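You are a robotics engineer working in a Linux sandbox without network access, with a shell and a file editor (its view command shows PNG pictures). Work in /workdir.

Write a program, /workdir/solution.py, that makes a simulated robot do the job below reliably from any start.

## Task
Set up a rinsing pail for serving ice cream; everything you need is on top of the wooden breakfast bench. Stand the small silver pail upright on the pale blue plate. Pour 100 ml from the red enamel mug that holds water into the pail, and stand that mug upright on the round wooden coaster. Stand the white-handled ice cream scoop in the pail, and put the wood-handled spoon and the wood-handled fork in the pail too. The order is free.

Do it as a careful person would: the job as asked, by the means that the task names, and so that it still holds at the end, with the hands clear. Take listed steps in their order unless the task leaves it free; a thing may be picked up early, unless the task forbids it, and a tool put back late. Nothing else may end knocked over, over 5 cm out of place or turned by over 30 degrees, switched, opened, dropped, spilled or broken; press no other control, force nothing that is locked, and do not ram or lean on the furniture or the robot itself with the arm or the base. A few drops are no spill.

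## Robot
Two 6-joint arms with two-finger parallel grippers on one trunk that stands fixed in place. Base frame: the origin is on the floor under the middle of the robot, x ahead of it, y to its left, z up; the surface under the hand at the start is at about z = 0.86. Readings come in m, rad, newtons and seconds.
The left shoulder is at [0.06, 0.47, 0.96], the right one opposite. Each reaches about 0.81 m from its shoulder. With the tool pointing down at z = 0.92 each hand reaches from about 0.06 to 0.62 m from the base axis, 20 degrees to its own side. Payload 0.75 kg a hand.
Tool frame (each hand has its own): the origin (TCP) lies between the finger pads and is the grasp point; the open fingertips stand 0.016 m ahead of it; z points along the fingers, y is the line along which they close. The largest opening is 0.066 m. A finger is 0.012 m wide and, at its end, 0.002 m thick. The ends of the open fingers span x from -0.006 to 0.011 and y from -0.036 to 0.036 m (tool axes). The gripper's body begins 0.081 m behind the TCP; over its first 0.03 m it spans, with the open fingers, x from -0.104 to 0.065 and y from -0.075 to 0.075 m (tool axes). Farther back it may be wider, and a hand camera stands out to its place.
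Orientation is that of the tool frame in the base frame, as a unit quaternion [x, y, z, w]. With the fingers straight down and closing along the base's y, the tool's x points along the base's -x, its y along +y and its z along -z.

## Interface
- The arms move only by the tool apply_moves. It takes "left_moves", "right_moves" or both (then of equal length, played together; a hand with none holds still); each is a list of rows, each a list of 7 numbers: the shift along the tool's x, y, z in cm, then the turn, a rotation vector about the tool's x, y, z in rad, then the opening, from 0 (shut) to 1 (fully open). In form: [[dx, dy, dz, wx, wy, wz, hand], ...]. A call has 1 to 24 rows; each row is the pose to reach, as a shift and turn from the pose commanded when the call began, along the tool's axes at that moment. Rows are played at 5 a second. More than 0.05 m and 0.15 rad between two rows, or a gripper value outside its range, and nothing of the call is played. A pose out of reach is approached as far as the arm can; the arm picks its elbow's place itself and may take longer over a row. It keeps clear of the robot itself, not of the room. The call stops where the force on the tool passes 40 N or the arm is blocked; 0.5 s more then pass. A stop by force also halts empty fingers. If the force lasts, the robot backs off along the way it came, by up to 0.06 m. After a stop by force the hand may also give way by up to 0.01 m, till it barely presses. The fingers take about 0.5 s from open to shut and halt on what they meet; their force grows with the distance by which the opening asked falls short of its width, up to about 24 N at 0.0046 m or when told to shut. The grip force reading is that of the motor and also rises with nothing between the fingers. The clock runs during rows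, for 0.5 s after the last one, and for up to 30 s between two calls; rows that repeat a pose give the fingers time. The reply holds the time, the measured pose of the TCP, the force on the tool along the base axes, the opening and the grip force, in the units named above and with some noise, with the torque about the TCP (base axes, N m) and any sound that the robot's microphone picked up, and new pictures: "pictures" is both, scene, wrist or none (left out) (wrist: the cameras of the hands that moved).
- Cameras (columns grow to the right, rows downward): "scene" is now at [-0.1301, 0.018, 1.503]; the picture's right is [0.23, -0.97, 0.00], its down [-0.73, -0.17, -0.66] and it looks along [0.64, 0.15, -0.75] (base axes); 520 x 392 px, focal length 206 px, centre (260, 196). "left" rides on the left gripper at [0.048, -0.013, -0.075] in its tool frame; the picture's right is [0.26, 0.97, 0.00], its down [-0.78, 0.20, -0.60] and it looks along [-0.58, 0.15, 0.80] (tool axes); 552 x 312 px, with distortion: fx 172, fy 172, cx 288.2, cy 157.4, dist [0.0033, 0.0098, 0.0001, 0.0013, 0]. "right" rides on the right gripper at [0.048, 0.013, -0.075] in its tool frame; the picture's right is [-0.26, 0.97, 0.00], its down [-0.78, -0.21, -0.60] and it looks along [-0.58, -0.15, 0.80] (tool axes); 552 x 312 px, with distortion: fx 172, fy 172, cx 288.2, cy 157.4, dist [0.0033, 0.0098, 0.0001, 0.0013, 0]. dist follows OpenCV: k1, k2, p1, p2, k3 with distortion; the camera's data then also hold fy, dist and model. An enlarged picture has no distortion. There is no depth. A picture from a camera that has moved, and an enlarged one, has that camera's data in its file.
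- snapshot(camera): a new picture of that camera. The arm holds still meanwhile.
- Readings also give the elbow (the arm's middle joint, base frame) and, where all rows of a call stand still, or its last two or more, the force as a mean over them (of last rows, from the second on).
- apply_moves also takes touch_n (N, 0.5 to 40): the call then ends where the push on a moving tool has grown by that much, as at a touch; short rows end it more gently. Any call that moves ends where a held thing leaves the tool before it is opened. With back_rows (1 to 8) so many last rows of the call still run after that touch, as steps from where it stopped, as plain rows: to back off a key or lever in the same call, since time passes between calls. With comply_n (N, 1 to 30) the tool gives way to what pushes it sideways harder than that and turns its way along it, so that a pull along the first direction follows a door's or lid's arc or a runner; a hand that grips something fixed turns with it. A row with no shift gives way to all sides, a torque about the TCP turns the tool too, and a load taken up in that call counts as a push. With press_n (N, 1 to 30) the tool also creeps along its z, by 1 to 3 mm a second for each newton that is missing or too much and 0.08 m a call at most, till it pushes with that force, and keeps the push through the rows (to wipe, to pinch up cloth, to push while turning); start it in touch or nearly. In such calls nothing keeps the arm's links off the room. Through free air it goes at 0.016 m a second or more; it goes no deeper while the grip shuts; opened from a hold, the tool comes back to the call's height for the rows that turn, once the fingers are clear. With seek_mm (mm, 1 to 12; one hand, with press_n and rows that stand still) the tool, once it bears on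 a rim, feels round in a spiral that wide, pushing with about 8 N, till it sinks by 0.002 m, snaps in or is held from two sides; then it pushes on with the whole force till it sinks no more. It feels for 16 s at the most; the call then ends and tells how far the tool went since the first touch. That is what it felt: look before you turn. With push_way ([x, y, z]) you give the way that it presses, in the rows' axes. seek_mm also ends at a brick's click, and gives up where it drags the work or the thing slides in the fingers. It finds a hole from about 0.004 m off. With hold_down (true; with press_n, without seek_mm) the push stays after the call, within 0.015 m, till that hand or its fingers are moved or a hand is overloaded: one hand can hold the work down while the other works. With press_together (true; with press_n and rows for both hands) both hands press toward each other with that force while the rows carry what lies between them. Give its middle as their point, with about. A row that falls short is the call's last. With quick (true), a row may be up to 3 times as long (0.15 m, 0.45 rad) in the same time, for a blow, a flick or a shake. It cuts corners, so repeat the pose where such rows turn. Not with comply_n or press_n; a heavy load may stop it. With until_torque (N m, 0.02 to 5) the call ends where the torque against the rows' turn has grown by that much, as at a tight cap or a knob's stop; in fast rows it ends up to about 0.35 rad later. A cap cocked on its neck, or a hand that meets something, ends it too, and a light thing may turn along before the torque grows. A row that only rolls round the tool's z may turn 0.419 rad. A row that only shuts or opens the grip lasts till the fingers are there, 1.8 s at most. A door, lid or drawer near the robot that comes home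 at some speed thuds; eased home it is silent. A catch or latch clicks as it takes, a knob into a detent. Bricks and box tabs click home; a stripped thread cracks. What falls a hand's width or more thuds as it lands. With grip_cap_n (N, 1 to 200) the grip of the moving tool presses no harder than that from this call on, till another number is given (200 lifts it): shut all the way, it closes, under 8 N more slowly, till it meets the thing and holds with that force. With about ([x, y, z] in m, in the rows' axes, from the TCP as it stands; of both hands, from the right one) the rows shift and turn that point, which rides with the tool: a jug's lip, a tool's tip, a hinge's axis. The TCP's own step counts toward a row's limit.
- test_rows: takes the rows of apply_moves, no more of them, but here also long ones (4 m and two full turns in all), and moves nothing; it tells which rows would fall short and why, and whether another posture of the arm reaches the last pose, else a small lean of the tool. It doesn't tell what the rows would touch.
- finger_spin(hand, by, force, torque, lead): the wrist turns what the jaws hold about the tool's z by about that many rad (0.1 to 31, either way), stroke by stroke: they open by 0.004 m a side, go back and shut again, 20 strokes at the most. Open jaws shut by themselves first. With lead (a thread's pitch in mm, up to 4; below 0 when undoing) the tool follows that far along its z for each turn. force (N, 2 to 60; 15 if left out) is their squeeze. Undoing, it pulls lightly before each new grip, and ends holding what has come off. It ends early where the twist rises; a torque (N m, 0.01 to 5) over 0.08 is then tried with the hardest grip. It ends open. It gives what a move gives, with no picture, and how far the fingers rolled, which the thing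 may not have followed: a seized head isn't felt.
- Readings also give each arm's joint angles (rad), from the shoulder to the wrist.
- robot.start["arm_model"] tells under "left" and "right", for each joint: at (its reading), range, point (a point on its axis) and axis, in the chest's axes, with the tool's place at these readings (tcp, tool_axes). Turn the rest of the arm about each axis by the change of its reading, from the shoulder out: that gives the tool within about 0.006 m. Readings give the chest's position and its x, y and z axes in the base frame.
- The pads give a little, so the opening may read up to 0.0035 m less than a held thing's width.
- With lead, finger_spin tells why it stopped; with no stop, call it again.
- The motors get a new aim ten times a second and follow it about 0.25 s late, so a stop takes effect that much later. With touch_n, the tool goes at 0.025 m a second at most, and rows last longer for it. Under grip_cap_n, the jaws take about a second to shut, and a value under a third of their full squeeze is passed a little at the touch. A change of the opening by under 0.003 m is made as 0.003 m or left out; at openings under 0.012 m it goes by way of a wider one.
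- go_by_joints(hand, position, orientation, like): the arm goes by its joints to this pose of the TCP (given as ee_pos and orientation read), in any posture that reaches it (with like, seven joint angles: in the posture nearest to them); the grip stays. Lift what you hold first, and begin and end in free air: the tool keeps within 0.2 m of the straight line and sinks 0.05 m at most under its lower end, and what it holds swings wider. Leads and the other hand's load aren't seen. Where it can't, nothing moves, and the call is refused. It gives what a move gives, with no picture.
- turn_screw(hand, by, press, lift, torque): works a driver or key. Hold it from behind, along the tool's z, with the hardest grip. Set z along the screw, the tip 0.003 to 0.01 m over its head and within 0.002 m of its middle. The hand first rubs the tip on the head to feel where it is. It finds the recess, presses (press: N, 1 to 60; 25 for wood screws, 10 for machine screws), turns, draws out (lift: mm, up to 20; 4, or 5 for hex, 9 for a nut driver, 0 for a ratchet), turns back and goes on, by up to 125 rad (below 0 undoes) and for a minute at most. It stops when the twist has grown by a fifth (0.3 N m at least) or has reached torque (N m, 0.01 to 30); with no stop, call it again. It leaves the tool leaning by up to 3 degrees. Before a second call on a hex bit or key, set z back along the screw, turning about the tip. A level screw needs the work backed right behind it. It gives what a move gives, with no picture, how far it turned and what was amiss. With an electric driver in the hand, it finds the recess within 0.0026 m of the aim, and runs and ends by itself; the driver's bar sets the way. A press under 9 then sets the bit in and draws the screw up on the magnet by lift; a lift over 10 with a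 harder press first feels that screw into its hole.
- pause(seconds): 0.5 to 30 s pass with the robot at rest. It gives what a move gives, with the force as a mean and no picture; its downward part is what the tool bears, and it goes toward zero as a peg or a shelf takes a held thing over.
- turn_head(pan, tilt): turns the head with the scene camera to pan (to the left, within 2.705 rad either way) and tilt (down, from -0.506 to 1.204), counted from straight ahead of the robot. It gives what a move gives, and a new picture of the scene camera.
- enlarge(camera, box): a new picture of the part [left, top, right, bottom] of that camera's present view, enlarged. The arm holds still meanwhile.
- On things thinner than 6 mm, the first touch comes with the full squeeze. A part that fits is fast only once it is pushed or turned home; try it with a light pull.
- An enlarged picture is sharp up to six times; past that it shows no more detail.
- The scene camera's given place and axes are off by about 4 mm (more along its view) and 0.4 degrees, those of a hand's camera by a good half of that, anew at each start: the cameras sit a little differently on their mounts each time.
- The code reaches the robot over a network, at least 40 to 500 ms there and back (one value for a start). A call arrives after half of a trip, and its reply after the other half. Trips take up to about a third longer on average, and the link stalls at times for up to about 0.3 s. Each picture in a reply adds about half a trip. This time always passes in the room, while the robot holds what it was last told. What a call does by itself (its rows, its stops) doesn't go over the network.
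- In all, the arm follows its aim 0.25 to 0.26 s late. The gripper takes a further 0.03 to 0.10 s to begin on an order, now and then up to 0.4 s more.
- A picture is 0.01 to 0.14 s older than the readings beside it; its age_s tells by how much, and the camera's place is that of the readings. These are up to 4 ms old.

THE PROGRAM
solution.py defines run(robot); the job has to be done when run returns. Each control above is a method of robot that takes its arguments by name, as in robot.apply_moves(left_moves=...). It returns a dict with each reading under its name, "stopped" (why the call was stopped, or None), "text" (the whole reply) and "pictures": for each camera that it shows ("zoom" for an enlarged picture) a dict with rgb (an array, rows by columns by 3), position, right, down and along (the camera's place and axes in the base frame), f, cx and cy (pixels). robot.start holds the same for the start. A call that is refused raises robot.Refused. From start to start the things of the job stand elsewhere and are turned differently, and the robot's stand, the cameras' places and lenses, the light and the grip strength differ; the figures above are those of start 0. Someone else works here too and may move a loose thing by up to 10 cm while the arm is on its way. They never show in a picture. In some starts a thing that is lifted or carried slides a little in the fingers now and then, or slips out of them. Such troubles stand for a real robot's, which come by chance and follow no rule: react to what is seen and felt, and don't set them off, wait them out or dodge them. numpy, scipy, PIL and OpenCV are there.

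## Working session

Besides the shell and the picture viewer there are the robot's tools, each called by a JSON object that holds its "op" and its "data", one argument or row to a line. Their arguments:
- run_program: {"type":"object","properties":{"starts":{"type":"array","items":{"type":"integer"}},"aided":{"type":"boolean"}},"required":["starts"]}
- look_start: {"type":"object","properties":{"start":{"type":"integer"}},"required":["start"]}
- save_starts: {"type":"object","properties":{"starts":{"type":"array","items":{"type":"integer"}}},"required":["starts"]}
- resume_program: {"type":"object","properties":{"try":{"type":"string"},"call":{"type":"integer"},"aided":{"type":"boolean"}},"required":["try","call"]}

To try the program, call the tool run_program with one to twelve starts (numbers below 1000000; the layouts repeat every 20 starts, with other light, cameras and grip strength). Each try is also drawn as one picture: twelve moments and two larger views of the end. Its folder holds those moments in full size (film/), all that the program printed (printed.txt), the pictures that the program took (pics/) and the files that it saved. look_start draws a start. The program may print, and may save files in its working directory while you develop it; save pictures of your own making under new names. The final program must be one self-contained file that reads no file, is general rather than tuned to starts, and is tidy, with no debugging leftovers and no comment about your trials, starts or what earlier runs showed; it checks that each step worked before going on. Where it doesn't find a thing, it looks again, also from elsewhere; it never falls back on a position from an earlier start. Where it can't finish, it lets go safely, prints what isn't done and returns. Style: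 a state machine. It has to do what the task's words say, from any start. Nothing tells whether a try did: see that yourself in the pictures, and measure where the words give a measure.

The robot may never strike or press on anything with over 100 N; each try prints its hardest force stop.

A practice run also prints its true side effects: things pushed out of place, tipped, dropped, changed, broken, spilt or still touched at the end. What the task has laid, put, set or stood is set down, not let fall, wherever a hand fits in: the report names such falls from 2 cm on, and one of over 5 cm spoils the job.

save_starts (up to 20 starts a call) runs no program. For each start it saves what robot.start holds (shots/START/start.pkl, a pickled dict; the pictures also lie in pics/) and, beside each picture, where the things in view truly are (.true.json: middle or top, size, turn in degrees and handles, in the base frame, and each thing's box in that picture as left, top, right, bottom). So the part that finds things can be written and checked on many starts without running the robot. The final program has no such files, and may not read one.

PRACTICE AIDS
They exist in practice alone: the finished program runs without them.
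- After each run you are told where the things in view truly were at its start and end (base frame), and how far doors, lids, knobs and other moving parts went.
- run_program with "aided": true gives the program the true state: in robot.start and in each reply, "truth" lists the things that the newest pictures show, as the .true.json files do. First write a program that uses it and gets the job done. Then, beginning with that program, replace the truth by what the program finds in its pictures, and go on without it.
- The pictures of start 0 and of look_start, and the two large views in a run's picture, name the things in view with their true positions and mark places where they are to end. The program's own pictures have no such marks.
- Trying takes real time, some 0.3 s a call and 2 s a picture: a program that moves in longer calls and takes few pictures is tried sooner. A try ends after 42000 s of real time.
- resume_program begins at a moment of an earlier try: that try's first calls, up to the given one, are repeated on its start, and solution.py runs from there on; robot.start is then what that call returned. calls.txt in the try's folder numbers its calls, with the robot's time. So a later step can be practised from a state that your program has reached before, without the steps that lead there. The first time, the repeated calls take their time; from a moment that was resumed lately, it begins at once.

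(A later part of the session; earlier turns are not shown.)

```bash
cd /workdir; cat > tools_show.py <<'E'
import json,pickle,numpy as np,cv2
for s in range(20):
    d=pickle.load(open(f'shots/{s}/start.pkl','rb'))
    t=json.load(open(f'shots/{s}/pics/000_scene.true.json'))
    print('---',s,d['left_ee_pos'],d['right_ee_pos'],d['head pan, tilt'],d['chest position'],d['pictures']['scene']['position'],d['pictures']['scene']['f'],d['pictures']['left']['f'],d['pictures']['left']['cx'])
    for o in t['things']:
        print('   ',o['name'],o['centre'],o['size'],o['yaw'],o['tilt'],o['foot_top_z'],o.get('handles',''))
ims=[pickle.load(open(f'shots/{s}/start.pkl','rb'))['pictures']['scene']['rgb'] for s in range(20)]
for k in range(5):
    a=[cv2.resize(i[60:300,60:460],None,fx=2.4,fy=2.4,interpolation=cv2.INTER_CUBIC) for i in ims[4*k:4*k+4]]
    cv2.imwrite(f'/tmp/m{k}.png',np.vstack([np.hstack(a[:2]),np.hstack(a[2:])])[:,:,::-1])
E
python3 tools_show.py
```

```text
--- 0 [0.2874, 0.2085, 1.1879] [0.3006, -0.4699, 1.1578] [0.229, 0.85] [-0.0002, -0.0001, 0.9599] [-0.1301  0.018   1.503 ] 205.8 172.0 288.2
    ice pail [0.43, -0.03, 0.91] [0.136, 0.129, 0.1] 90.0 0 [0.86, 0.96] 
    dessert plate [0.39, 0.15, 0.866] [0.2, 0.2, 0.013] 90.0 0 [0.86, 0.873] 
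    enamel camping mug [0.422, 0.351, 0.897] [0.111, 0.072, 0.075] 81.0 0 [0.86, 0.935] [[0.43, 0.4, 0.9]]
    birch coaster [0.424, 0.48, 0.864] [0.092, 0.092, 0.009] 97.0 0 [0.86, 0.869] 
    ice cream scoop [0.29, 0.451, 0.873] [0.19, 0.048, 0.026] -113.0 0 [0.86, 0.886] [[0.307, 0.49, 0.873]]
    wood-handled spoon [0.294, -0.073, 0.864] [0.041, 0.169, 0.009] 62.0 0 [0.86, 0.869] 
    wood-handled fork [0.33, -0.209, 0.864] [0.024, 0.19, 0.009] 77.0 0 [0.86, 0.869] 
    enamel water jug [0.573, -0.43, 0.945] [0.163, 0.119, 0.17] -150.0 0 [0.86, 1.03] [[0.509, -0.467, 0.949]]
    halved orange [0.558, 0.205, 0.892] [0.076, 0.076, 0.036] 170.0 0 [0.874, 0.91] 
    halved orange [0.558, 0.295, 0.892] [0.076, 0.076, 0.036] -150.0 0 [0.874, 0.91] 
    batter jug [0.583, -0.668, 0.92] [0.147, 0.103, 0.12] -110.0 0 [0.86, 0.98] [[0.561, -0.731, 0.923]]
    stoneware mug [0.561, 0.025, 0.905] [0.115, 0.076, 0.09] -120.0 0 [0.86, 0.95] [[0.535, -0.02, 0.908]]
    ground coffee jar [0.57, -0.23, 0.903] [0.076, 0.072, 0.085] -90.0 0 [0.86, 0.945] 
    small cutting board [0.6, 0.25, 0.867] [0.2, 0.18, 0.014] 90.0 0 [0.86, 0.874] 
--- 1 [0.2748, 0.2246, 1.1673] [0.3003, -0.4701, 1.1582] [0.208, 0.805] [0.0001, 0.0001, 0.96] [-0.1274  0.0167  1.5066] 237.9 172.0 288.2
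    ice pail [0.43, -0.03, 0.91] [0.136, 0.129, 0.1] 90.0 0 [0.86, 0.96] 
    dessert plate [0.39, 0.15, 0.866] [0.2, 0.2, 0.013] 90.0 0 [0.86, 0.873] 
    enamel camping mug [0.432, 0.324, 0.897] [0.111, 0.072, 0.075] 81.0 0 [0.86, 0.935] [[0.439, 0.373, 0.9]]
    birch coaster [0.406, 0.467, 0.864] [0.092, 0.092, 0.009] 92.0 0 [0.86, 0.869] 
    ice cream scoop [0.277, 0.41, 0.873] [0.19, 0.048, 0.026] 85.0 0 [0.86, 0.886] [[0.274, 0.368, 0.873]]
    wood-handled spoon [0.305, -0.223, 0.864] [0.041, 0.169, 0.009] -106.0 0 [0.86, 0.869] 
    wood-handled fork [0.336, -0.095, 0.864] [0.024, 0.19, 0.009] 90.0 0 [0.86, 0.869] 
    enamel water jug [0.573, -0.43, 0.945] [0.163, 0.119, 0.17] -150.0 0 [0.86, 1.03] [[0.509, -0.467, 0.949]]
    halved orange [0.558, 0.205, 0.892] [0.076, 0.076, 0.036] 170.0 0 [0.874, 0.91] 
    halved orange [0.558, 0.295, 0.892] [0.076, 0.076, 0.036] -150.0 0 [0.874, 0.91] 
    batter jug [0.583, -0.668, 0.92] [0.147, 0.103, 0.12] -110.0 0 [0.86, 0.98] [[0.561, -0.731, 0.923]]
    stoneware mug [0.561, 0.025, 0.905] [0.115, 0.076, 0.09] -120.0 0 [0.86, 0.95] [[0.535, -0.02, 0.908]]
    ground coffee jar [0.57, -0.23, 0.903] [0.076, 0.072, 0.085] -90.0 0 [0.86, 0.945] 
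--- 2 [0.2961, 0.3386, 1.1675] [0.3, -0.47, 1.1582] [0.284, 0.846] [-0.0, -0.0, 0.96] [-0.1309  0.0222  1.5033] 266.4 172.0 288.2
    ice pail [0.43, 0.02, 0.91] [0.136, 0.129, 0.1] 90.0 0 [0.86, 0.96] 
    dessert plate [0.39, 0.2, 0.866] [0.2, 0.2, 0.013] 90.0 0 [0.86, 0.873] 
    enamel camping mug [0.4, 0.394, 0.897] [0.111, 0.072, 0.075] 102.0 0 [0.86, 0.935] [[0.39, 0.442, 0.9]]
    birch coaster [0.368, 0.621, 0.864] [0.092, 0.092, 0.009] 27.0 0 [0.86, 0.869] 
    ice cream scoop [0.271, 0.45, 0.873] [0.19, 0.048, 0.026] 95.0 0 [0.86, 0.886] [[0.274, 0.407, 0.873]]
    wood-handled spoon [0.322, -0.143, 0.864] [0.041, 0.169, 0.009] 83.0 0 [0.86, 0.869] 
    wood-handled fork [0.336, -0.045, 0.864] [0.024, 0.19, 0.009] 90.0 0 [0.86, 0.869] 
    enamel water jug [0.573, -0.38, 0.945] [0.163, 0.119, 0.17] -150.0 0 [0.86, 1.03] [[0.509, -0.417, 0.949]]
    halved orange [0.558, 0.345, 0.892] [0.076, 0.076, 0.036] -150.0 0 [0.874, 0.91] 
    halved orange [0.558, 0.255, 0.892] [0.076, 0.076, 0.036] 170.0 0 [0.874, 0.91] 
    batter jug [0.583, -0.618, 0.92] [0.147, 0.103, 0.12] -110.0 0 [0.86, 0.98] [[0.561, -0.681, 0.923]]
    walnut [0.538, 0.482, 0.881] [0.033, 0.033, 0.031] 130.0 0 [0.866, 0.897] 
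    walnut [0.568, 0.466, 0.881] [0.033, 0.033, 0.031] -20.0 0 [0.866, 0.897] 
    walnut [0.566, 0.501, 0.881] [0.033, 0.033, 0.031] 80.0 0 [0.866, 0.897] 
    small cutting board [0.6, 0.3, 0.867] [0.2, 0.18, 0.014] 90.0 0 [0.86, 0.874] 
    walnut [0.599, 0.483, 0.881] [0.033, 0.033, 0.031] -170.0 0 [0.866, 0.897] 
--- 3 [0.285, 0.2112, 1.1672] [0.2765, -0.0878, 1.1653] [0.122, 0.911] [0.0001, -0.0001, 0.9603] [-0.1319  0.0092  1.4983] 263.5 172.0 288.2
    ice pail [0.43, -0.08, 0.91] [0.136, 0.129, 0.1] 90.0 0 [0.86, 0.96] 
    dessert plate [0.39, 0.1, 0.866] [0.2, 0.2, 0.013] 90.0 0 [0.86, 0.873] 
    enamel camping mug [0.43, 0.298, 0.897] [0.111, 0.072, 0.075] 90.0 0 [0.86, 0.935] [[0.43, 0.347, 0.9]]
    birch coaster [0.434, 0.498, 0.864] [0.092, 0.092, 0.009] -70.0 0 [0.86, 0.869] 
    ice cream scoop [0.298, 0.314, 0.873] [0.19, 0.048, 0.026] 108.0 0 [0.86, 0.886] [[0.311, 0.274, 0.873]]
    wood-handled spoon [0.301, -0.308, 0.864] [0.041, 0.169, 0.009] 154.0 0 [0.86, 0.869] 
    wood-handled fork [0.336, -0.145, 0.864] [0.024, 0.19, 0.009] 90.0 0 [0.86, 0.869] 
    halved orange [0.558, 0.245, 0.892] [0.076, 0.076, 0.036] -150.0 0 [0.874, 0.91] 
    halved orange [0.558, 0.155, 0.892] [0.076, 0.076, 0.036] 170.0 0 [0.874, 0.91] 
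    stoneware mug [0.561, -0.025, 0.905] [0.115, 0.076, 0.09] -120.0 0 [0.86, 0.95] [[0.535, -0.07, 0.908]]
    coffee bean jar [0.57, -0.15, 0.903] [0.076, 0.072, 0.085] -90.0 0 [0.86, 0.945] 
    walnut [0.538, 0.382, 0.881] [0.033, 0.033, 0.031] 130.0 0 [0.866, 0.897] 
    walnut [0.568, 0.366, 0.881] [0.033, 0.033, 0.031] -20.0 0 [0.866, 0.897] 
    small cutting board [0.6, 0.2, 0.867] [0.2, 0.18, 0.014] 90.0 0 [0.86, 0.874] 
    walnut [0.566, 0.401, 0.881] [0.033, 0.033, 0.031] 80.0 0 [0.866, 0.897] 
    ground coffee jar [0.57, -0.28, 0.903] [0.076, 0.072, 0.085] -90.0 0 [0.86, 0.945] 
--- 4 [0.2849, 0.424, 1.1904] [0.3001, -0.4701, 1.1578] [0.407, 0.962] [-0.0, 0.0001, 0.9599] [-0.1402  0.0288  1.4945] 229.3 172.0 288.2
    ice pail [0.38, 0.02, 0.91] [0.136, 0.129, 0.1] 90.0 0 [0.86, 0.96] 
    dessert plate [0.34, 0.2, 0.866] [0.2, 0.2, 0.013] 90.0 0 [0.86, 0.873] 
    enamel camping mug [0.368, 0.408, 0.897] [0.111, 0.072, 0.075] -64.0 0 [0.86, 0.935] [[0.389, 0.364, 0.9]]
    birch coaster [0.361, 0.622, 0.864] [0.092, 0.092, 0.009] 75.0 0 [0.86, 0.869] 
    ice cream scoop [0.255, 0.466, 0.873] [0.19, 0.048, 0.026] -86.0 0 [0.86, 0.886] [[0.252, 0.509, 0.873]]
    wood-handled spoon [0.218, 0.002, 0.864] [0.041, 0.169, 0.009] 2.0 0 [0.86, 0.869] 
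    wood-handled fork [0.271, -0.147, 0.864] [0.024, 0.19, 0.009] -82.0 0 [0.86, 0.869] 
    enamel water jug [0.523, -0.38, 0.945] [0.163, 0.119, 0.17] -150.0 0 [0.86, 1.03] [[0.459, -0.417, 0.949]]
    batter jug [0.533, -0.618, 0.92] [0.147, 0.103, 0.12] -110.0 0 [0.86, 0.98] [[0.511, -0.681, 0.923]]
    walnut [0.488, 0.482, 0.881] [0.033, 0.033, 0.031] 130.0 0 [0.866, 0.897] 
    halved orange [0.508, 0.345, 0.892] [0.076, 0.076, 0.036] -150.0 0 [0.874, 0.91] 
    walnut [0.518, 0.466, 0.881] [0.033, 0.033, 0.031] -20.0 0 [0.866, 0.897] 
    walnut [0.516, 0.501, 0.881] [0.033, 0.033, 0.031] 80.0 0 [0.866, 0.897] 
    walnut [0.549, 0.483, 0.881] [0.033, 0.033, 0.031] -170.0 0 [0.866, 0.897] 
    halved orange [0.508, 0.255, 0.892] [0.076, 0.076, 0.036] 170.0 0 [0.874, 0.91] 
    walnut [0.548, 0.518, 0.881] [0.033, 0.033, 0.031] -70.0 0 [0.866, 0.897] 
--- 5 [0.2797, 0.2182, 1.1664] [0.3003, -0.4697, 1.1573] [0.017, 0.75] [0.0001, 0.0002, 0.96] [-1.2320e-01  1.5000e-03  1.5111e+00] 194.4 172.0 288.2
    ice pail [0.43, -0.03, 0.91] [0.136, 0.129, 0.1] 90.0 0 [0.86, 0.96] 
    dessert plate [0.39, 0.15, 0.866] [0.2, 0.2, 0.013] 90.0 0 [0.86, 0.873] 
    enamel camping mug [0.446, 0.354, 0.897] [0.111, 0.072, 0.075] 88.0 0 [0.86, 0.935] [[0.447, 0.403, 0.9]]
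    birch coaster [0.42, 0.568, 0.864] [0.092, 0.092, 0.009] -40.0 0 [0.86, 0.869] 
    ice cream scoop [0.287, 0.386, 0.873] [0.19, 0.048, 0.026] 88.0 0 [0.86, 0.886] [[0.286, 0.343, 0.873]]
    wood-handled spoon [0.287, -0.254, 0.864] [0.041, 0.169, 0.009] 45.0 0 [0.86, 0.869] 
    wood-handled fork [0.345, -0.147, 0.864] [0.024, 0.19, 0.009] -86.0 0 [0.86, 0.869] 
    enamel water jug [0.573, -0.43, 0.945] [0.163, 0.119, 0.17] -150.0 0 [0.86, 1.03] [[0.509, -0.467, 0.949]]
    halved orange [0.558, 0.205, 0.892] [0.076, 0.076, 0.036] 170.0 0 [0.874, 0.91] 
    halved orange [0.558, 0.295, 0.892] [0.076, 0.076, 0.036] -150.0 0 [0.874, 0.91] 
    batter jug [0.583, -0.668, 0.92] [0.147, 0.103, 0.12] -110.0 0 [0.86, 0.98] [[0.561, -0.731, 0.923]]
    stoneware mug [0.561, 0.025, 0.905] [0.115, 0.076, 0.09] -120.0 0 [0.86, 0.95] [[0.535, -0.02, 0.908]]
    small cutting board [0.6, 0.25, 0.867] [0.2, 0.18, 0.014] 90.0 0 [0.86, 0.874] 
    walnut [0.538, 0.432, 0.881] [0.033, 0.033, 0.031] 130.0 0 [0.866, 0.897] 
    ground coffee jar [0.57, -0.23, 0.903] [0.076, 0.072, 0.085] -90.0 0 [0.86, 0.945] 
--- 6 [0.2942, 0.2981, 1.1676] [0.3004, -0.4698, 1.1579] [0.141, 0.929] [0.0001, 0.0, 0.9599] [-0.1331  0.0105  1.497 ] 204.3 172.0 288.2
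    ice pail [0.38, -0.03, 0.91] [0.136, 0.129, 0.1] 90.0 0 [0.86, 0.96] 
    dessert plate [0.34, 0.15, 0.866] [0.2, 0.2, 0.013] 90.0 0 [0.86, 0.873] 
    enamel camping mug [0.38, 0.348, 0.897] [0.111, 0.072, 0.075] 90.0 0 [0.86, 0.935] [[0.38, 0.397, 0.9]]
    birch coaster [0.366, 0.56, 0.864] [0.092, 0.092, 0.009] 135.0 0 [0.86, 0.869] 
    ice cream scoop [0.226, 0.415, 0.873] [0.19, 0.048, 0.026] 77.0 0 [0.86, 0.886] [[0.216, 0.373, 0.873]]
    wood-handled spoon [0.244, -0.21, 0.864] [0.041, 0.169, 0.009] -71.0 0 [0.86, 0.869] 
    wood-handled fork [0.286, -0.095, 0.864] [0.024, 0.19, 0.009] 90.0 0 [0.86, 0.869] 
    enamel water jug [0.523, -0.43, 0.945] [0.163, 0.119, 0.17] -150.0 0 [0.86, 1.03] [[0.459, -0.467, 0.949]]
    halved orange [0.508, 0.295, 0.892] [0.076, 0.076, 0.036] -150.0 0 [0.874, 0.91] 
    halved orange [0.508, 0.205, 0.892] [0.076, 0.076, 0.036] 170.0 0 [0.874, 0.91] 
    walnut [0.488, 0.432, 0.881] [0.033, 0.033, 0.031] 130.0 0 [0.866, 0.897] 
    walnut [0.518, 0.416, 0.881] [0.033, 0.033, 0.031] -20.0 0 [0.866, 0.897] 
    batter jug [0.533, -0.668, 0.92] [0.147, 0.103, 0.12] -110.0 0 [0.86, 0.98] [[0.511, -0.731, 0.923]]
    walnut [0.516, 0.451, 0.881] [0.033, 0.033, 0.031] 80.0 0 [0.866, 0.897] 
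    small cutting board [0.55, 0.25, 0.867] [0.2, 0.18, 0.014] 90.0 0 [0.86, 0.874] 
    walnut [0.549, 0.433, 0.881] [0.033, 0.033, 0.031] -170.0 0 [0.866, 0.897] 
--- 7 [0.2938, 0.299, 1.1674] [0.2999, -0.4696, 1.1573] [0.134, 0.876] [0.0001, 0.0, 0.9601] [-0.1301  0.0103  1.5008] 207.3 172.0 288.2
    ice pail [0.38, -0.03, 0.91] [0.136, 0.129, 0.1] 90.0 0 [0.86, 0.96] 
    dessert plate [0.34, 0.15, 0.866] [0.2, 0.2, 0.013] 90.0 0 [0.86, 0.873] 
    enamel camping mug [0.379, 0.352, 0.897] [0.111, 0.072, 0.075] -65.0 0 [0.86, 0.935] [[0.4, 0.307, 0.9]]
    birch coaster [0.315, 0.54, 0.864] [0.092, 0.092, 0.009] 115.0 0 [0.86, 0.869] 
    ice cream scoop [0.26, 0.36, 0.873] [0.19, 0.048, 0.026] 90.0 0 [0.86, 0.886] [[0.26, 0.317, 0.873]]
    wood-handled spoon [0.236, -0.215, 0.864] [0.041, 0.169, 0.009] -139.0 0 [0.86, 0.869] 
    wood-handled fork [0.286, -0.095, 0.864] [0.024, 0.19, 0.009] 90.0 0 [0.86, 0.869] 
    enamel water jug [0.523, -0.43, 0.945] [0.163, 0.119, 0.17] -150.0 0 [0.86, 1.03] [[0.459, -0.467, 0.949]]
    halved orange [0.508, 0.295, 0.892] [0.076, 0.076, 0.036] -150.0 0 [0.874, 0.91] 
    halved orange [0.508, 0.205, 0.892] [0.076, 0.076, 0.036] 170.0 0 [0.874, 0.91] 
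    walnut [0.488, 0.432, 0.881] [0.033, 0.033, 0.031] 130.0 0 [0.866, 0.897] 
    walnut [0.518, 0.416, 0.881] [0.033, 0.033, 0.031] -20.0 0 [0.866, 0.897] 
    walnut [0.516, 0.451, 0.881] [0.033, 0.033, 0.031] 80.0 0 [0.866, 0.897] 
    batter jug [0.533, -0.668, 0.92] [0.147, 0.103, 0.12] -110.0 0 [0.86, 0.98] [[0.511, -0.731, 0.923]]
    small cutting board [0.55, 0.25, 0.867] [0.2, 0.18, 0.014] 90.0 0 [0.86, 0.874] 
    walnut [0.549, 0.433, 0.881] [0.033, 0.033, 0.031] -170.0 0 [0.866, 0.897] 
--- 8 [0.3154, 0.275, 1.1672] [0.3003, -0.47, 1.1576] [0.237, 0.735] [-0.0001, 0.0002, 0.96] [-0.1249  0.0198  1.5123] 211.5 172.0 288.2
    ice pail [0.48, 0.02, 0.91] [0.136, 0.129, 0.1] 90.0 0 [0.86, 0.96] 
    dessert plate [0.44, 0.2, 0.866] [0.2, 0.2, 0.013] 90.0 0 [0.86, 0.873] 
    enamel camping mug [0.48, 0.398, 0.897] [0.111, 0.072, 0.075] 90.0 0 [0.86, 0.935] [[0.48, 0.447, 0.9]]
    birch coaster [0.396, 0.575, 0.864] [0.092, 0.092, 0.009] 107.0 0 [0.86, 0.869] 
    ice cream scoop [0.36, 0.41, 0.873] [0.19, 0.048, 0.026] 90.0 0 [0.86, 0.886] [[0.36, 0.367, 0.873]]
    wood-handled spoon [0.343, -0.149, 0.864] [0.041, 0.169, 0.009] 122.0 0 [0.86, 0.869] 
    wood-handled fork [0.386, -0.045, 0.864] [0.024, 0.19, 0.009] 90.0 0 [0.86, 0.869] 
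    halved orange [0.608, 0.255, 0.892] [0.076, 0.076, 0.036] 170.0 0 [0.874, 0.91] 
    enamel water jug [0.623, -0.38, 0.945] [0.163, 0.119, 0.17] -150.0 0 [0.86, 1.03] [[0.559, -0.417, 0.949]]
    halved orange [0.608, 0.345, 0.892] [0.076, 0.076, 0.036] -150.0 0 [0.874, 0.91] 
    batter jug [0.633, -0.618, 0.92] [0.147, 0.103, 0.12] -110.0 0 [0.86, 0.98] [[0.611, -0.681, 0.923]]
    walnut [0.588, 0.482, 0.881] [0.033, 0.033, 0.031] 130.0 0 [0.866, 0.897] 
    stoneware mug [0.611, 0.075, 0.905] [0.115, 0.076, 0.09] -120.0 0 [0.86, 0.95] [[0.585, 0.03, 0.908]]
--- 9 [0.2875, 0.3041, 1.167] [0.3003, -0.4697, 1.1573] [0.227, 0.929] [0.0, 0.0, 0.9598] [-0.1343  0.0167  1.4969] 211.6 172.0 288.2
    ice pail [0.38, 0.02, 0.91] [0.136, 0.129, 0.1] 90.0 0 [0.86, 0.96] 
    dessert plate [0.34, 0.2, 0.866] [0.2, 0.2, 0.013] 90.0 0 [0.86, 0.873] 
    enamel camping mug [0.35, 0.363, 0.897] [0.111, 0.072, 0.075] -176.0 0 [0.86, 0.935] [[0.301, 0.36, 0.9]]
    birch coaster [0.38, 0.492, 0.864] [0.092, 0.092, 0.009] 90.0 0 [0.86, 0.869] 
    ice cream scoop [0.277, 0.529, 0.873] [0.19, 0.048, 0.026] -78.0 0 [0.86, 0.886] [[0.268, 0.571, 0.873]]
    wood-handled spoon [0.243, 0.048, 0.864] [0.041, 0.169, 0.009] -92.0 0 [0.86, 0.869] 
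    wood-handled fork [0.283, -0.111, 0.864] [0.024, 0.19, 0.009] 115.0 0 [0.86, 0.869] 
    enamel water jug [0.523, -0.38, 0.945] [0.163, 0.119, 0.17] -150.0 0 [0.86, 1.03] [[0.459, -0.417, 0.949]]
    halved orange [0.508, 0.345, 0.892] [0.076, 0.076, 0.036] -150.0 0 [0.874, 0.91] 
    halved orange [0.508, 0.255, 0.892] [0.076, 0.076, 0.036] 170.0 0 [0.874, 0.91] 
    batter jug [0.533, -0.618, 0.92] [0.147, 0.103, 0.12] -110.0 0 [0.86, 0.98] [[0.511, -0.681, 0.923]]
    walnut [0.488, 0.482, 0.881] [0.033, 0.033, 0.031] 130.0 0 [0.866, 0.897] 
    small cutting board [0.55, 0.3, 0.867] [0.2, 0.18, 0.014] 90.0 0 [0.86, 0.874] 
    walnut [0.518, 0.466, 0.881] [0.033, 0.033, 0.031] -20.0 0 [0.866, 0.897] 
    stoneware mug [0.511, 0.075, 0.905] [0.115, 0.076, 0.09] -120.0 0 [0.86, 0.95] [[0.485, 0.03, 0.908]]
    halved orange [0.593, 0.345, 0.892] [0.076, 0.076, 0.036] 130.0 0 [0.874, 0.91] 
--- 10 [0.2664, 0.2329, 1.1667] [0.3004, -0.4705, 1.1569] [0.147, 1.002] [0.0001, -0.0, 0.9599] [-0.1375  0.0103  1.4916] 265.4 172.0 288.2
    ice pail [0.38, -0.03, 0.91] [0.136, 0.129, 0.1] 90.0 0 [0.86, 0.96] 
    dessert plate [0.34, 0.15, 0.866] [0.2, 0.2, 0.013] 90.0 0 [0.86, 0.873] 
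    enamel camping mug [0.373, 0.321, 0.897] [0.111, 0.072, 0.075] -94.0 0 [0.86, 0.935] [[0.369, 0.272, 0.9]]
    birch coaster [0.39, 0.503, 0.864] [0.092, 0.092, 0.009] -84.0 0 [0.86, 0.869] 
    ice cream scoop [0.286, 0.413, 0.873] [0.19, 0.048, 0.026] 87.0 0 [0.86, 0.886] [[0.284, 0.37, 0.873]]
    wood-handled spoon [0.243, -0.103, 0.864] [0.041, 0.169, 0.009] 58.0 0 [0.86, 0.869] 
    wood-handled fork [0.295, -0.185, 0.864] [0.024, 0.19, 0.009] -101.0 0 [0.86, 0.869] 
    enamel water jug [0.523, -0.43, 0.945] [0.163, 0.119, 0.17] -150.0 0 [0.86, 1.03] [[0.459, -0.467, 0.949]]
    halved orange [0.508, 0.205, 0.892] [0.076, 0.076, 0.036] 170.0 0 [0.874, 0.91] 
    halved orange [0.508, 0.295, 0.892] [0.076, 0.076, 0.036] -150.0 0 [0.874, 0.91] 
    batter jug [0.533, -0.668, 0.92] [0.147, 0.103, 0.12] -110.0 0 [0.86, 0.98] [[0.511, -0.731, 0.923]]
    small cutting board [0.55, 0.25, 0.867] [0.2, 0.18, 0.014] 90.0 0 [0.86, 0.874] 
    stoneware mug [0.511, 0.025, 0.905] [0.115, 0.076, 0.09] -120.0 0 [0.86, 0.95] [[0.485, -0.02, 0.908]]
    walnut [0.488, 0.432, 0.881] [0.033, 0.033, 0.031] 130.0 0 [0.866, 0.897] 
    ground coffee jar [0.52, -0.23, 0.903] [0.076, 0.072, 0.085] -90.0 0 [0.86, 0.945] 
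    walnut [0.518, 0.416, 0.881] [0.033, 0.033, 0.031] -20.0 0 [0.866, 0.897] 
--- 11 [0.2551, 0.1383, 1.1666] [0.2998, -0.4699, 1.1572] [0.11, 0.737] [0.0002, 0.0001, 0.96] [-0.1231  0.0092  1.5123] 218.0 172.0 288.2
    ice pail [0.48, -0.08, 0.91] [0.136, 0.129, 0.1] 90.0 0 [0.86, 0.96] 
    dessert plate [0.44, 0.1, 0.866] [0.2, 0.2, 0.013] 90.0 0 [0.86, 0.873] 
    enamel camping mug [0.48, 0.298, 0.897] [0.111, 0.072, 0.075] 90.0 0 [0.86, 0.935] [[0.48, 0.347, 0.9]]
    birch coaster [0.481, 0.459, 0.864] [0.092, 0.092, 0.009] -13.0 0 [0.86, 0.869] 
    ice cream scoop [0.343, 0.361, 0.873] [0.19, 0.048, 0.026] 103.0 0 [0.86, 0.886] [[0.352, 0.319, 0.873]]
    wood-handled spoon [0.459, -0.212, 0.864] [0.041, 0.169, 0.009] 87.0 0 [0.86, 0.869] 
    wood-handled fork [0.386, -0.145, 0.864] [0.024, 0.19, 0.009] 90.0 0 [0.86, 0.869] 
    enamel water jug [0.623, -0.48, 0.945] [0.163, 0.119, 0.17] -150.0 0 [0.86, 1.03] [[0.559, -0.517, 0.949]]
    halved orange [0.608, 0.155, 0.892] [0.076, 0.076, 0.036] 170.0 0 [0.874, 0.91] 
--- 12 [0.2599, 0.1307, 1.1661] [0.3003, -0.4704, 1.1573] [0.098, 0.803] [0.0, -0.0, 0.9602] [-0.126   0.008   1.5068] 196.7 172.0 288.2
    ice pail [0.48, -0.08, 0.91] [0.136, 0.129, 0.1] 90.0 0 [0.86, 0.96] 
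    dessert plate [0.44, 0.1, 0.866] [0.2, 0.2, 0.013] 90.0 0 [0.86, 0.873] 
    enamel camping mug [0.465, 0.284, 0.897] [0.111, 0.072, 0.075] -167.0 0 [0.86, 0.935] [[0.417, 0.273, 0.9]]
    birch coaster [0.45, 0.44, 0.864] [0.092, 0.092, 0.009] 60.0 0 [0.86, 0.869] 
    ice cream scoop [0.33, 0.369, 0.873] [0.19, 0.048, 0.026] 100.0 0 [0.86, 0.886] [[0.337, 0.327, 0.873]]
    wood-handled spoon [0.339, -0.097, 0.864] [0.041, 0.169, 0.009] 128.0 0 [0.86, 0.869] 
    wood-handled fork [0.377, -0.262, 0.864] [0.024, 0.19, 0.009] -110.0 0 [0.86, 0.869] 
    enamel water jug [0.623, -0.48, 0.945] [0.163, 0.119, 0.17] -150.0 0 [0.86, 1.03] [[0.559, -0.517, 0.949]]
    halved orange [0.608, 0.155, 0.892] [0.076, 0.076, 0.036] 170.0 0 [0.874, 0.91] 
--- 13 [0.2737, 0.2252, 1.1673] [0.3004, -0.4698, 1.1581] [0.178, 1.031] [0.0, 0.0001, 0.96] [-0.1397  0.0121  1.4896] 199.3 172.0 288.2
    ice pail [0.38, -0.03, 0.91] [0.136, 0.129, 0.1] 90.0 0 [0.86, 0.96] 
    dessert plate [0.34, 0.15, 0.866] [0.2, 0.2, 0.013] 90.0 0 [0.86, 0.873] 
    enamel camping mug [0.37, 0.373, 0.897] [0.111, 0.072, 0.075] 128.0 0 [0.86, 0.935] [[0.34, 0.412, 0.9]]
    birch coaster [0.374, 0.524, 0.864] [0.092, 0.092, 0.009] -155.0 0 [0.86, 0.869] 
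    ice cream scoop [0.238, 0.39, 0.873] [0.19, 0.048, 0.026] -99.0 0 [0.86, 0.886] [[0.245, 0.432, 0.873]]
    wood-handled spoon [0.29, -0.249, 0.864] [0.041, 0.169, 0.009] 57.0 0 [0.86, 0.869] 
    wood-handled fork [0.288, -0.128, 0.864] [0.024, 0.19, 0.009] 91.0 0 [0.86, 0.869] 
    enamel water jug [0.523, -0.43, 0.945] [0.163, 0.119, 0.17] -150.0 0 [0.86, 1.03] [[0.459, -0.467, 0.949]]
    halved orange [0.508, 0.205, 0.892] [0.076, 0.076, 0.036] 170.0 0 [0.874, 0.91] 
    halved orange [0.508, 0.295, 0.892] [0.076, 0.076, 0.036] -150.0 0 [0.874, 0.91] 
    batter jug [0.533, -0.668, 0.92] [0.147, 0.103, 0.12] -110.0 0 [0.86, 0.98] [[0.511, -0.731, 0.923]]
    stoneware mug [0.511, 0.025, 0.905] [0.115, 0.076, 0.09] -120.0 0 [0.86, 0.95] [[0.485, -0.02, 0.908]]
    small cutting board [0.55, 0.25, 0.867] [0.2, 0.18, 0.014] 90.0 0 [0.86, 0.874] 
    walnut [0.488, 0.432, 0.881] [0.033, 0.033, 0.031] 130.0 0 [0.866, 0.897] 
    ground coffee jar [0.52, -0.23, 0.903] [0.076, 0.072, 0.085] -90.0 0 [0.86, 0.945] 
    walnut [0.518, 0.416, 0.881] [0.033, 0.033, 0.031] -20.0 0 [0.866, 0.897] 
--- 14 [0.3033, 0.1841, 1.1657] [0.2773, -0.0858, 1.1655] [-0.003, 1.049] [-0.0002, -0.0, 0.9599] [-1.3980e-01 -2.0000e-04  1.4884e+00] 204.9 172.0 288.2
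    ice pail [0.38, -0.08, 0.91] [0.136, 0.129, 0.1] 90.0 0 [0.86, 0.96] 
    dessert plate [0.34, 0.1, 0.866] [0.2, 0.2, 0.013] 90.0 0 [0.86, 0.873] 
    enamel camping mug [0.38, 0.298, 0.897] [0.111, 0.072, 0.075] 90.0 0 [0.86, 0.935] [[0.38, 0.347, 0.9]]
    birch coaster [0.38, 0.392, 0.864] [0.092, 0.092, 0.009] 90.0 0 [0.86, 0.869] 
    ice cream scoop [0.264, 0.35, 0.873] [0.19, 0.048, 0.026] -111.0 0 [0.86, 0.886] [[0.279, 0.39, 0.873]]
    wood-handled spoon [0.34, -0.236, 0.864] [0.041, 0.169, 0.009] 67.0 0 [0.86, 0.869] 
    wood-handled fork [0.286, -0.145, 0.864] [0.024, 0.19, 0.009] 90.0 0 [0.86, 0.869] 
    halved orange [0.508, 0.155, 0.892] [0.076, 0.076, 0.036] 170.0 0 [0.874, 0.91] 
    halved orange [0.508, 0.245, 0.892] [0.076, 0.076, 0.036] -150.0 0 [0.874, 0.91] 
    stoneware mug [0.511, -0.025, 0.905] [0.115, 0.076, 0.09] -120.0 0 [0.86, 0.95] [[0.485, -0.07, 0.908]]
    coffee bean jar [0.52, -0.15, 0.903] [0.076, 0.072, 0.085] -90.0 0 [0.86, 0.945] 
    small cutting board [0.55, 0.2, 0.867] [0.2, 0.18, 0.014] 90.0 0 [0.86, 0.874] 
    walnut [0.488, 0.382, 0.881] [0.033, 0.033, 0.031] 130.0 0 [0.866, 0.897] 
    walnut [0.518, 0.366, 0.881] [0.033, 0.033, 0.031] -20.0 0 [0.866, 0.897] 
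    halved orange [0.593, 0.155, 0.892] [0.076, 0.076, 0.036] 90.0 0 [0.874, 0.91] 
    halved orange [0.593, 0.245, 0.892] [0.076, 0.076, 0.036] 130.0 0 [0.874, 0.91] 
--- 15 [0.3145, 0.2765, 1.1672] [0.3001, -0.4698, 1.158] [0.134, 0.944] [-0.0001, -0.0001, 0.9599] [-0.1339  0.0099  1.4958] 240.0 172.0 288.2
    ice pail [0.38, -0.03, 0.91] [0.136, 0.129, 0.1] 90.0 0 [0.86, 0.96] 
    dessert plate [0.34, 0.15, 0.866] [0.2, 0.2, 0.013] 90.0 0 [0.86, 0.873] 
    enamel camping mug [0.38, 0.348, 0.897] [0.111, 0.072, 0.075] 90.0 0 [0.86, 0.935] [[0.38, 0.397, 0.9]]
    birch coaster [0.354, 0.466, 0.864] [0.092, 0.092, 0.009] 95.0 0 [0.86, 0.869] 
    ice cream scoop [0.26, 0.36, 0.873] [0.19, 0.048, 0.026] 90.0 0 [0.86, 0.886] [[0.26, 0.317, 0.873]]
    wood-handled spoon [0.312, -0.189, 0.864] [0.041, 0.169, 0.009] 57.0 0 [0.86, 0.869] 
    wood-handled fork [0.286, -0.095, 0.864] [0.024, 0.19, 0.009] 90.0 0 [0.86, 0.869] 
    enamel water jug [0.523, -0.43, 0.945] [0.163, 0.119, 0.17] -150.0 0 [0.86, 1.03] [[0.459, -0.467, 0.949]]
    halved orange [0.508, 0.295, 0.892] [0.076, 0.076, 0.036] -150.0 0 [0.874, 0.91] 
    halved orange [0.508, 0.205, 0.892] [0.076, 0.076, 0.036] 170.0 0 [0.874, 0.91] 
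    walnut [0.488, 0.432, 0.881] [0.033, 0.033, 0.031] 130.0 0 [0.866, 0.897] 
    walnut [0.518, 0.416, 0.881] [0.033, 0.033, 0.031] -20.0 0 [0.866, 0.897] 
    small cutting board [0.55, 0.25, 0.867] [0.2, 0.18, 0.014] 90.0 0 [0.86, 0.874] 
    walnut [0.516, 0.451, 0.881] [0.033, 0.033, 0.031] 80.0 0 [0.866, 0.897] 
    batter jug [0.533, -0.668, 0.92] [0.147, 0.103, 0.12] -110.0 0 [0.86, 0.98] [[0.511, -0.731, 0.923]]
    halved orange [0.593, 0.295, 0.892] [0.076, 0.076, 0.036] 130.0 0 [0.874, 0.91] 
--- 16 [0.2945, 0.1985, 1.1668] [0.3006, -0.47, 1.1578] [0.119, 0.789] [0.0, -0.0001, 0.9602] [-0.1256  0.0096  1.5079] 253.3 172.0 288.2
    ice pail [0.43, -0.03, 0.91] [0.136, 0.129, 0.1] 90.0 0 [0.86, 0.96] 
    dessert plate [0.39, 0.15, 0.866] [0.2, 0.2, 0.013] 90.0 0 [0.86, 0.873] 
    enamel camping mug [0.417, 0.364, 0.897] [0.111, 0.072, 0.075] 4.0 0 [0.86, 0.935] [[0.466, 0.367, 0.9]]
    birch coaster [0.394, 0.466, 0.864] [0.092, 0.092, 0.009] -93.0 0 [0.86, 0.869] 
    ice cream scoop [0.275, 0.378, 0.873] [0.19, 0.048, 0.026] 83.0 0 [0.86, 0.886] [[0.27, 0.336, 0.873]]
    wood-handled spoon [0.296, -0.246, 0.864] [0.041, 0.169, 0.009] 73.0 0 [0.86, 0.869] 
    wood-handled fork [0.332, -0.157, 0.864] [0.024, 0.19, 0.009] -100.0 0 [0.86, 0.869] 
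    enamel water jug [0.573, -0.43, 0.945] [0.163, 0.119, 0.17] -150.0 0 [0.86, 1.03] [[0.509, -0.467, 0.949]]
    halved orange [0.558, 0.205, 0.892] [0.076, 0.076, 0.036] 170.0 0 [0.874, 0.91] 
    halved orange [0.558, 0.295, 0.892] [0.076, 0.076, 0.036] -150.0 0 [0.874, 0.91] 
    stoneware mug [0.561, 0.025, 0.905] [0.115, 0.076, 0.09] -120.0 0 [0.86, 0.95] [[0.535, -0.02, 0.908]]
    batter jug [0.583, -0.668, 0.92] [0.147, 0.103, 0.12] -110.0 0 [0.86, 0.98] [[0.561, -0.731, 0.923]]
    small cutting board [0.6, 0.25, 0.867] [0.2, 0.18, 0.014] 90.0 0 [0.86, 0.874] 
    ground coffee jar [0.57, -0.23, 0.903] [0.076, 0.072, 0.085] -90.0 0 [0.86, 0.945] 
    halved orange [0.643, 0.205, 0.892] [0.076, 0.076, 0.036] 90.0 0 [0.874, 0.91] 
    walnut [0.538, 0.432, 0.881] [0.033, 0.033, 0.031] 130.0 0 [0.866, 0.897] 
--- 17 [0.2686, 0.2322, 1.1671] [0.2998, -0.4704, 1.1576] [0.258, 0.84] [-0.0001, 0.0, 0.9599] [-0.1302  0.0204  1.5037] 214.0 172.0 288.2
    ice pail [0.43, 0.02, 0.91] [0.136, 0.129, 0.1] 90.0 0 [0.86, 0.96] 
    dessert plate [0.39, 0.2, 0.866] [0.2, 0.2, 0.013] 90.0 0 [0.86, 0.873] 
    enamel camping mug [0.431, 0.387, 0.897] [0.111, 0.072, 0.075] 177.0 0 [0.86, 0.935] [[0.382, 0.389, 0.9]]
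    birch coaster [0.414, 0.542, 0.864] [0.092, 0.092, 0.009] -2.0 0 [0.86, 0.869] 
    ice cream scoop [0.298, 0.421, 0.873] [0.19, 0.048, 0.026] 77.0 0 [0.86, 0.886] [[0.288, 0.38, 0.873]]
    wood-handled spoon [0.296, -0.191, 0.864] [0.041, 0.169, 0.009] -98.0 0 [0.86, 0.869] 
    wood-handled fork [0.394, -0.102, 0.864] [0.024, 0.19, 0.009] -89.0 0 [0.86, 0.869] 
    enamel water jug [0.573, -0.38, 0.945] [0.163, 0.119, 0.17] -150.0 0 [0.86, 1.03] [[0.509, -0.417, 0.949]]
    batter jug [0.583, -0.618, 0.92] [0.147, 0.103, 0.12] -110.0 0 [0.86, 0.98] [[0.561, -0.681, 0.923]]
    halved orange [0.558, 0.255, 0.892] [0.076, 0.076, 0.036] 170.0 0 [0.874, 0.91] 
    halved orange [0.558, 0.345, 0.892] [0.076, 0.076, 0.036] -150.0 0 [0.874, 0.91] 
    stoneware mug [0.561, 0.075, 0.905] [0.115, 0.076, 0.09] -120.0 0 [0.86, 0.95] [[0.535, 0.03, 0.908]]
--- 18 [0.2771, 0.2213, 1.1673] [0.3002, -0.47, 1.1577] [0.183, 0.93] [0.0001, -0.0, 0.96] [-0.1337  0.0136  1.4968] 242.4 172.0 288.2
    ice pail [0.43, -0.03, 0.91] [0.136, 0.129, 0.1] 90.0 0 [0.86, 0.96] 
    dessert plate [0.337, 0.158, 0.866] [0.2, 0.2, 0.013] -93.0 0 [0.86, 0.873] 
    enamel camping mug [0.43, 0.348, 0.897] [0.111, 0.072, 0.075] 90.0 0 [0.86, 0.935] [[0.43, 0.397, 0.9]]
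    birch coaster [0.42, 0.495, 0.864] [0.092, 0.092, 0.009] -31.0 0 [0.86, 0.869] 
    ice cream scoop [0.31, 0.439, 0.873] [0.19, 0.048, 0.026] 95.0 0 [0.86, 0.886] [[0.313, 0.397, 0.873]]
    wood-handled spoon [0.371, -0.226, 0.864] [0.041, 0.169, 0.009] 38.0 0 [0.86, 0.869] 
    wood-handled fork [0.336, -0.095, 0.864] [0.024, 0.19, 0.009] 90.0 0 [0.86, 0.869] 
    enamel water jug [0.573, -0.43, 0.945] [0.163, 0.119, 0.17] -150.0 0 [0.86, 1.03] [[0.509, -0.467, 0.949]]
    halved orange [0.558, 0.205, 0.892] [0.076, 0.076, 0.036] 170.0 0 [0.874, 0.91] 
    halved orange [0.558, 0.295, 0.892] [0.076, 0.076, 0.036] -150.0 0 [0.874, 0.91] 
    batter jug [0.583, -0.668, 0.92] [0.147, 0.103, 0.12] -110.0 0 [0.86, 0.98] [[0.561, -0.731, 0.923]]
    stoneware mug [0.561, 0.025, 0.905] [0.115, 0.076, 0.09] -120.0 0 [0.86, 0.95] [[0.535, -0.02, 0.908]]
    walnut [0.538, 0.432, 0.881] [0.033, 0.033, 0.031] 130.0 0 [0.866, 0.897] 
    small cutting board [0.6, 0.25, 0.867] [0.2, 0.18, 0.014] 90.0 0 [0.86, 0.874] 
    ground coffee jar [0.57, -0.23, 0.903] [0.076, 0.072, 0.085] -90.0 0 [0.86, 0.945] 
--- 19 [0.3046, 0.1826, 1.167] [0.3005, -0.4698, 1.1574] [0.297, 0.894] [-0.0002, 0.0, 0.96] [-0.1337  0.0224  1.4995] 269.7 172.0 288.2
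    ice pail [0.43, -0.08, 0.91] [0.136, 0.129, 0.1] 90.0 0 [0.86, 0.96] 
    dessert plate [0.39, 0.1, 0.866] [0.2, 0.2, 0.013] 90.0 0 [0.86, 0.873] 
    enamel camping mug [0.422, 0.308, 0.897] [0.111, 0.072, 0.075] 157.0 0 [0.86, 0.935] [[0.376, 0.327, 0.9]]
    birch coaster [0.418, 0.443, 0.864] [0.092, 0.092, 0.009] -169.0 0 [0.86, 0.869] 
    ice cream scoop [0.303, 0.315, 0.873] [0.19, 0.048, 0.026] -93.0 0 [0.86, 0.886] [[0.305, 0.358, 0.873]]
    wood-handled spoon [0.262, -0.032, 0.864] [0.041, 0.169, 0.009] -178.0 0 [0.86, 0.869] 
    wood-handled fork [0.336, -0.145, 0.864] [0.024, 0.19, 0.009] 90.0 0 [0.86, 0.869] 
    enamel water jug [0.573, -0.48, 0.945] [0.163, 0.119, 0.17] -150.0 0 [0.86, 1.03] [[0.509, -0.517, 0.949]]
    halved orange [0.558, 0.155, 0.892] [0.076, 0.076, 0.036] 170.0 0 [0.874, 0.91] 
    halved orange [0.558, 0.245, 0.892] [0.076, 0.076, 0.036] -150.0 0 [0.874, 0.91] 
    ground coffee jar [0.57, -0.28, 0.903] [0.076, 0.072, 0.085] -90.0 0 [0.86, 0.945] 
    stoneware mug [0.561, -0.025, 0.905] [0.115, 0.076, 0.09] -120.0 0 [0.86, 0.95] [[0.535, -0.07, 0.908]]
    walnut [0.538, 0.382, 0.881] [0.033, 0.033, 0.031] 130.0 0 [0.866, 0.897] 
    small cutting board [0.6, 0.2, 0.867] [0.2, 0.18, 0.014] 90.0 0 [0.86, 0.874] 
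    walnut [0.568, 0.366, 0.881] [0.033, 0.033, 0.031] -20.0 0 [0.866, 0.897] 
    halved orange [0.643, 0.155, 0.892] [0.076, 0.076, 0.036] 90.0 0 [0.874, 0.91] 
```

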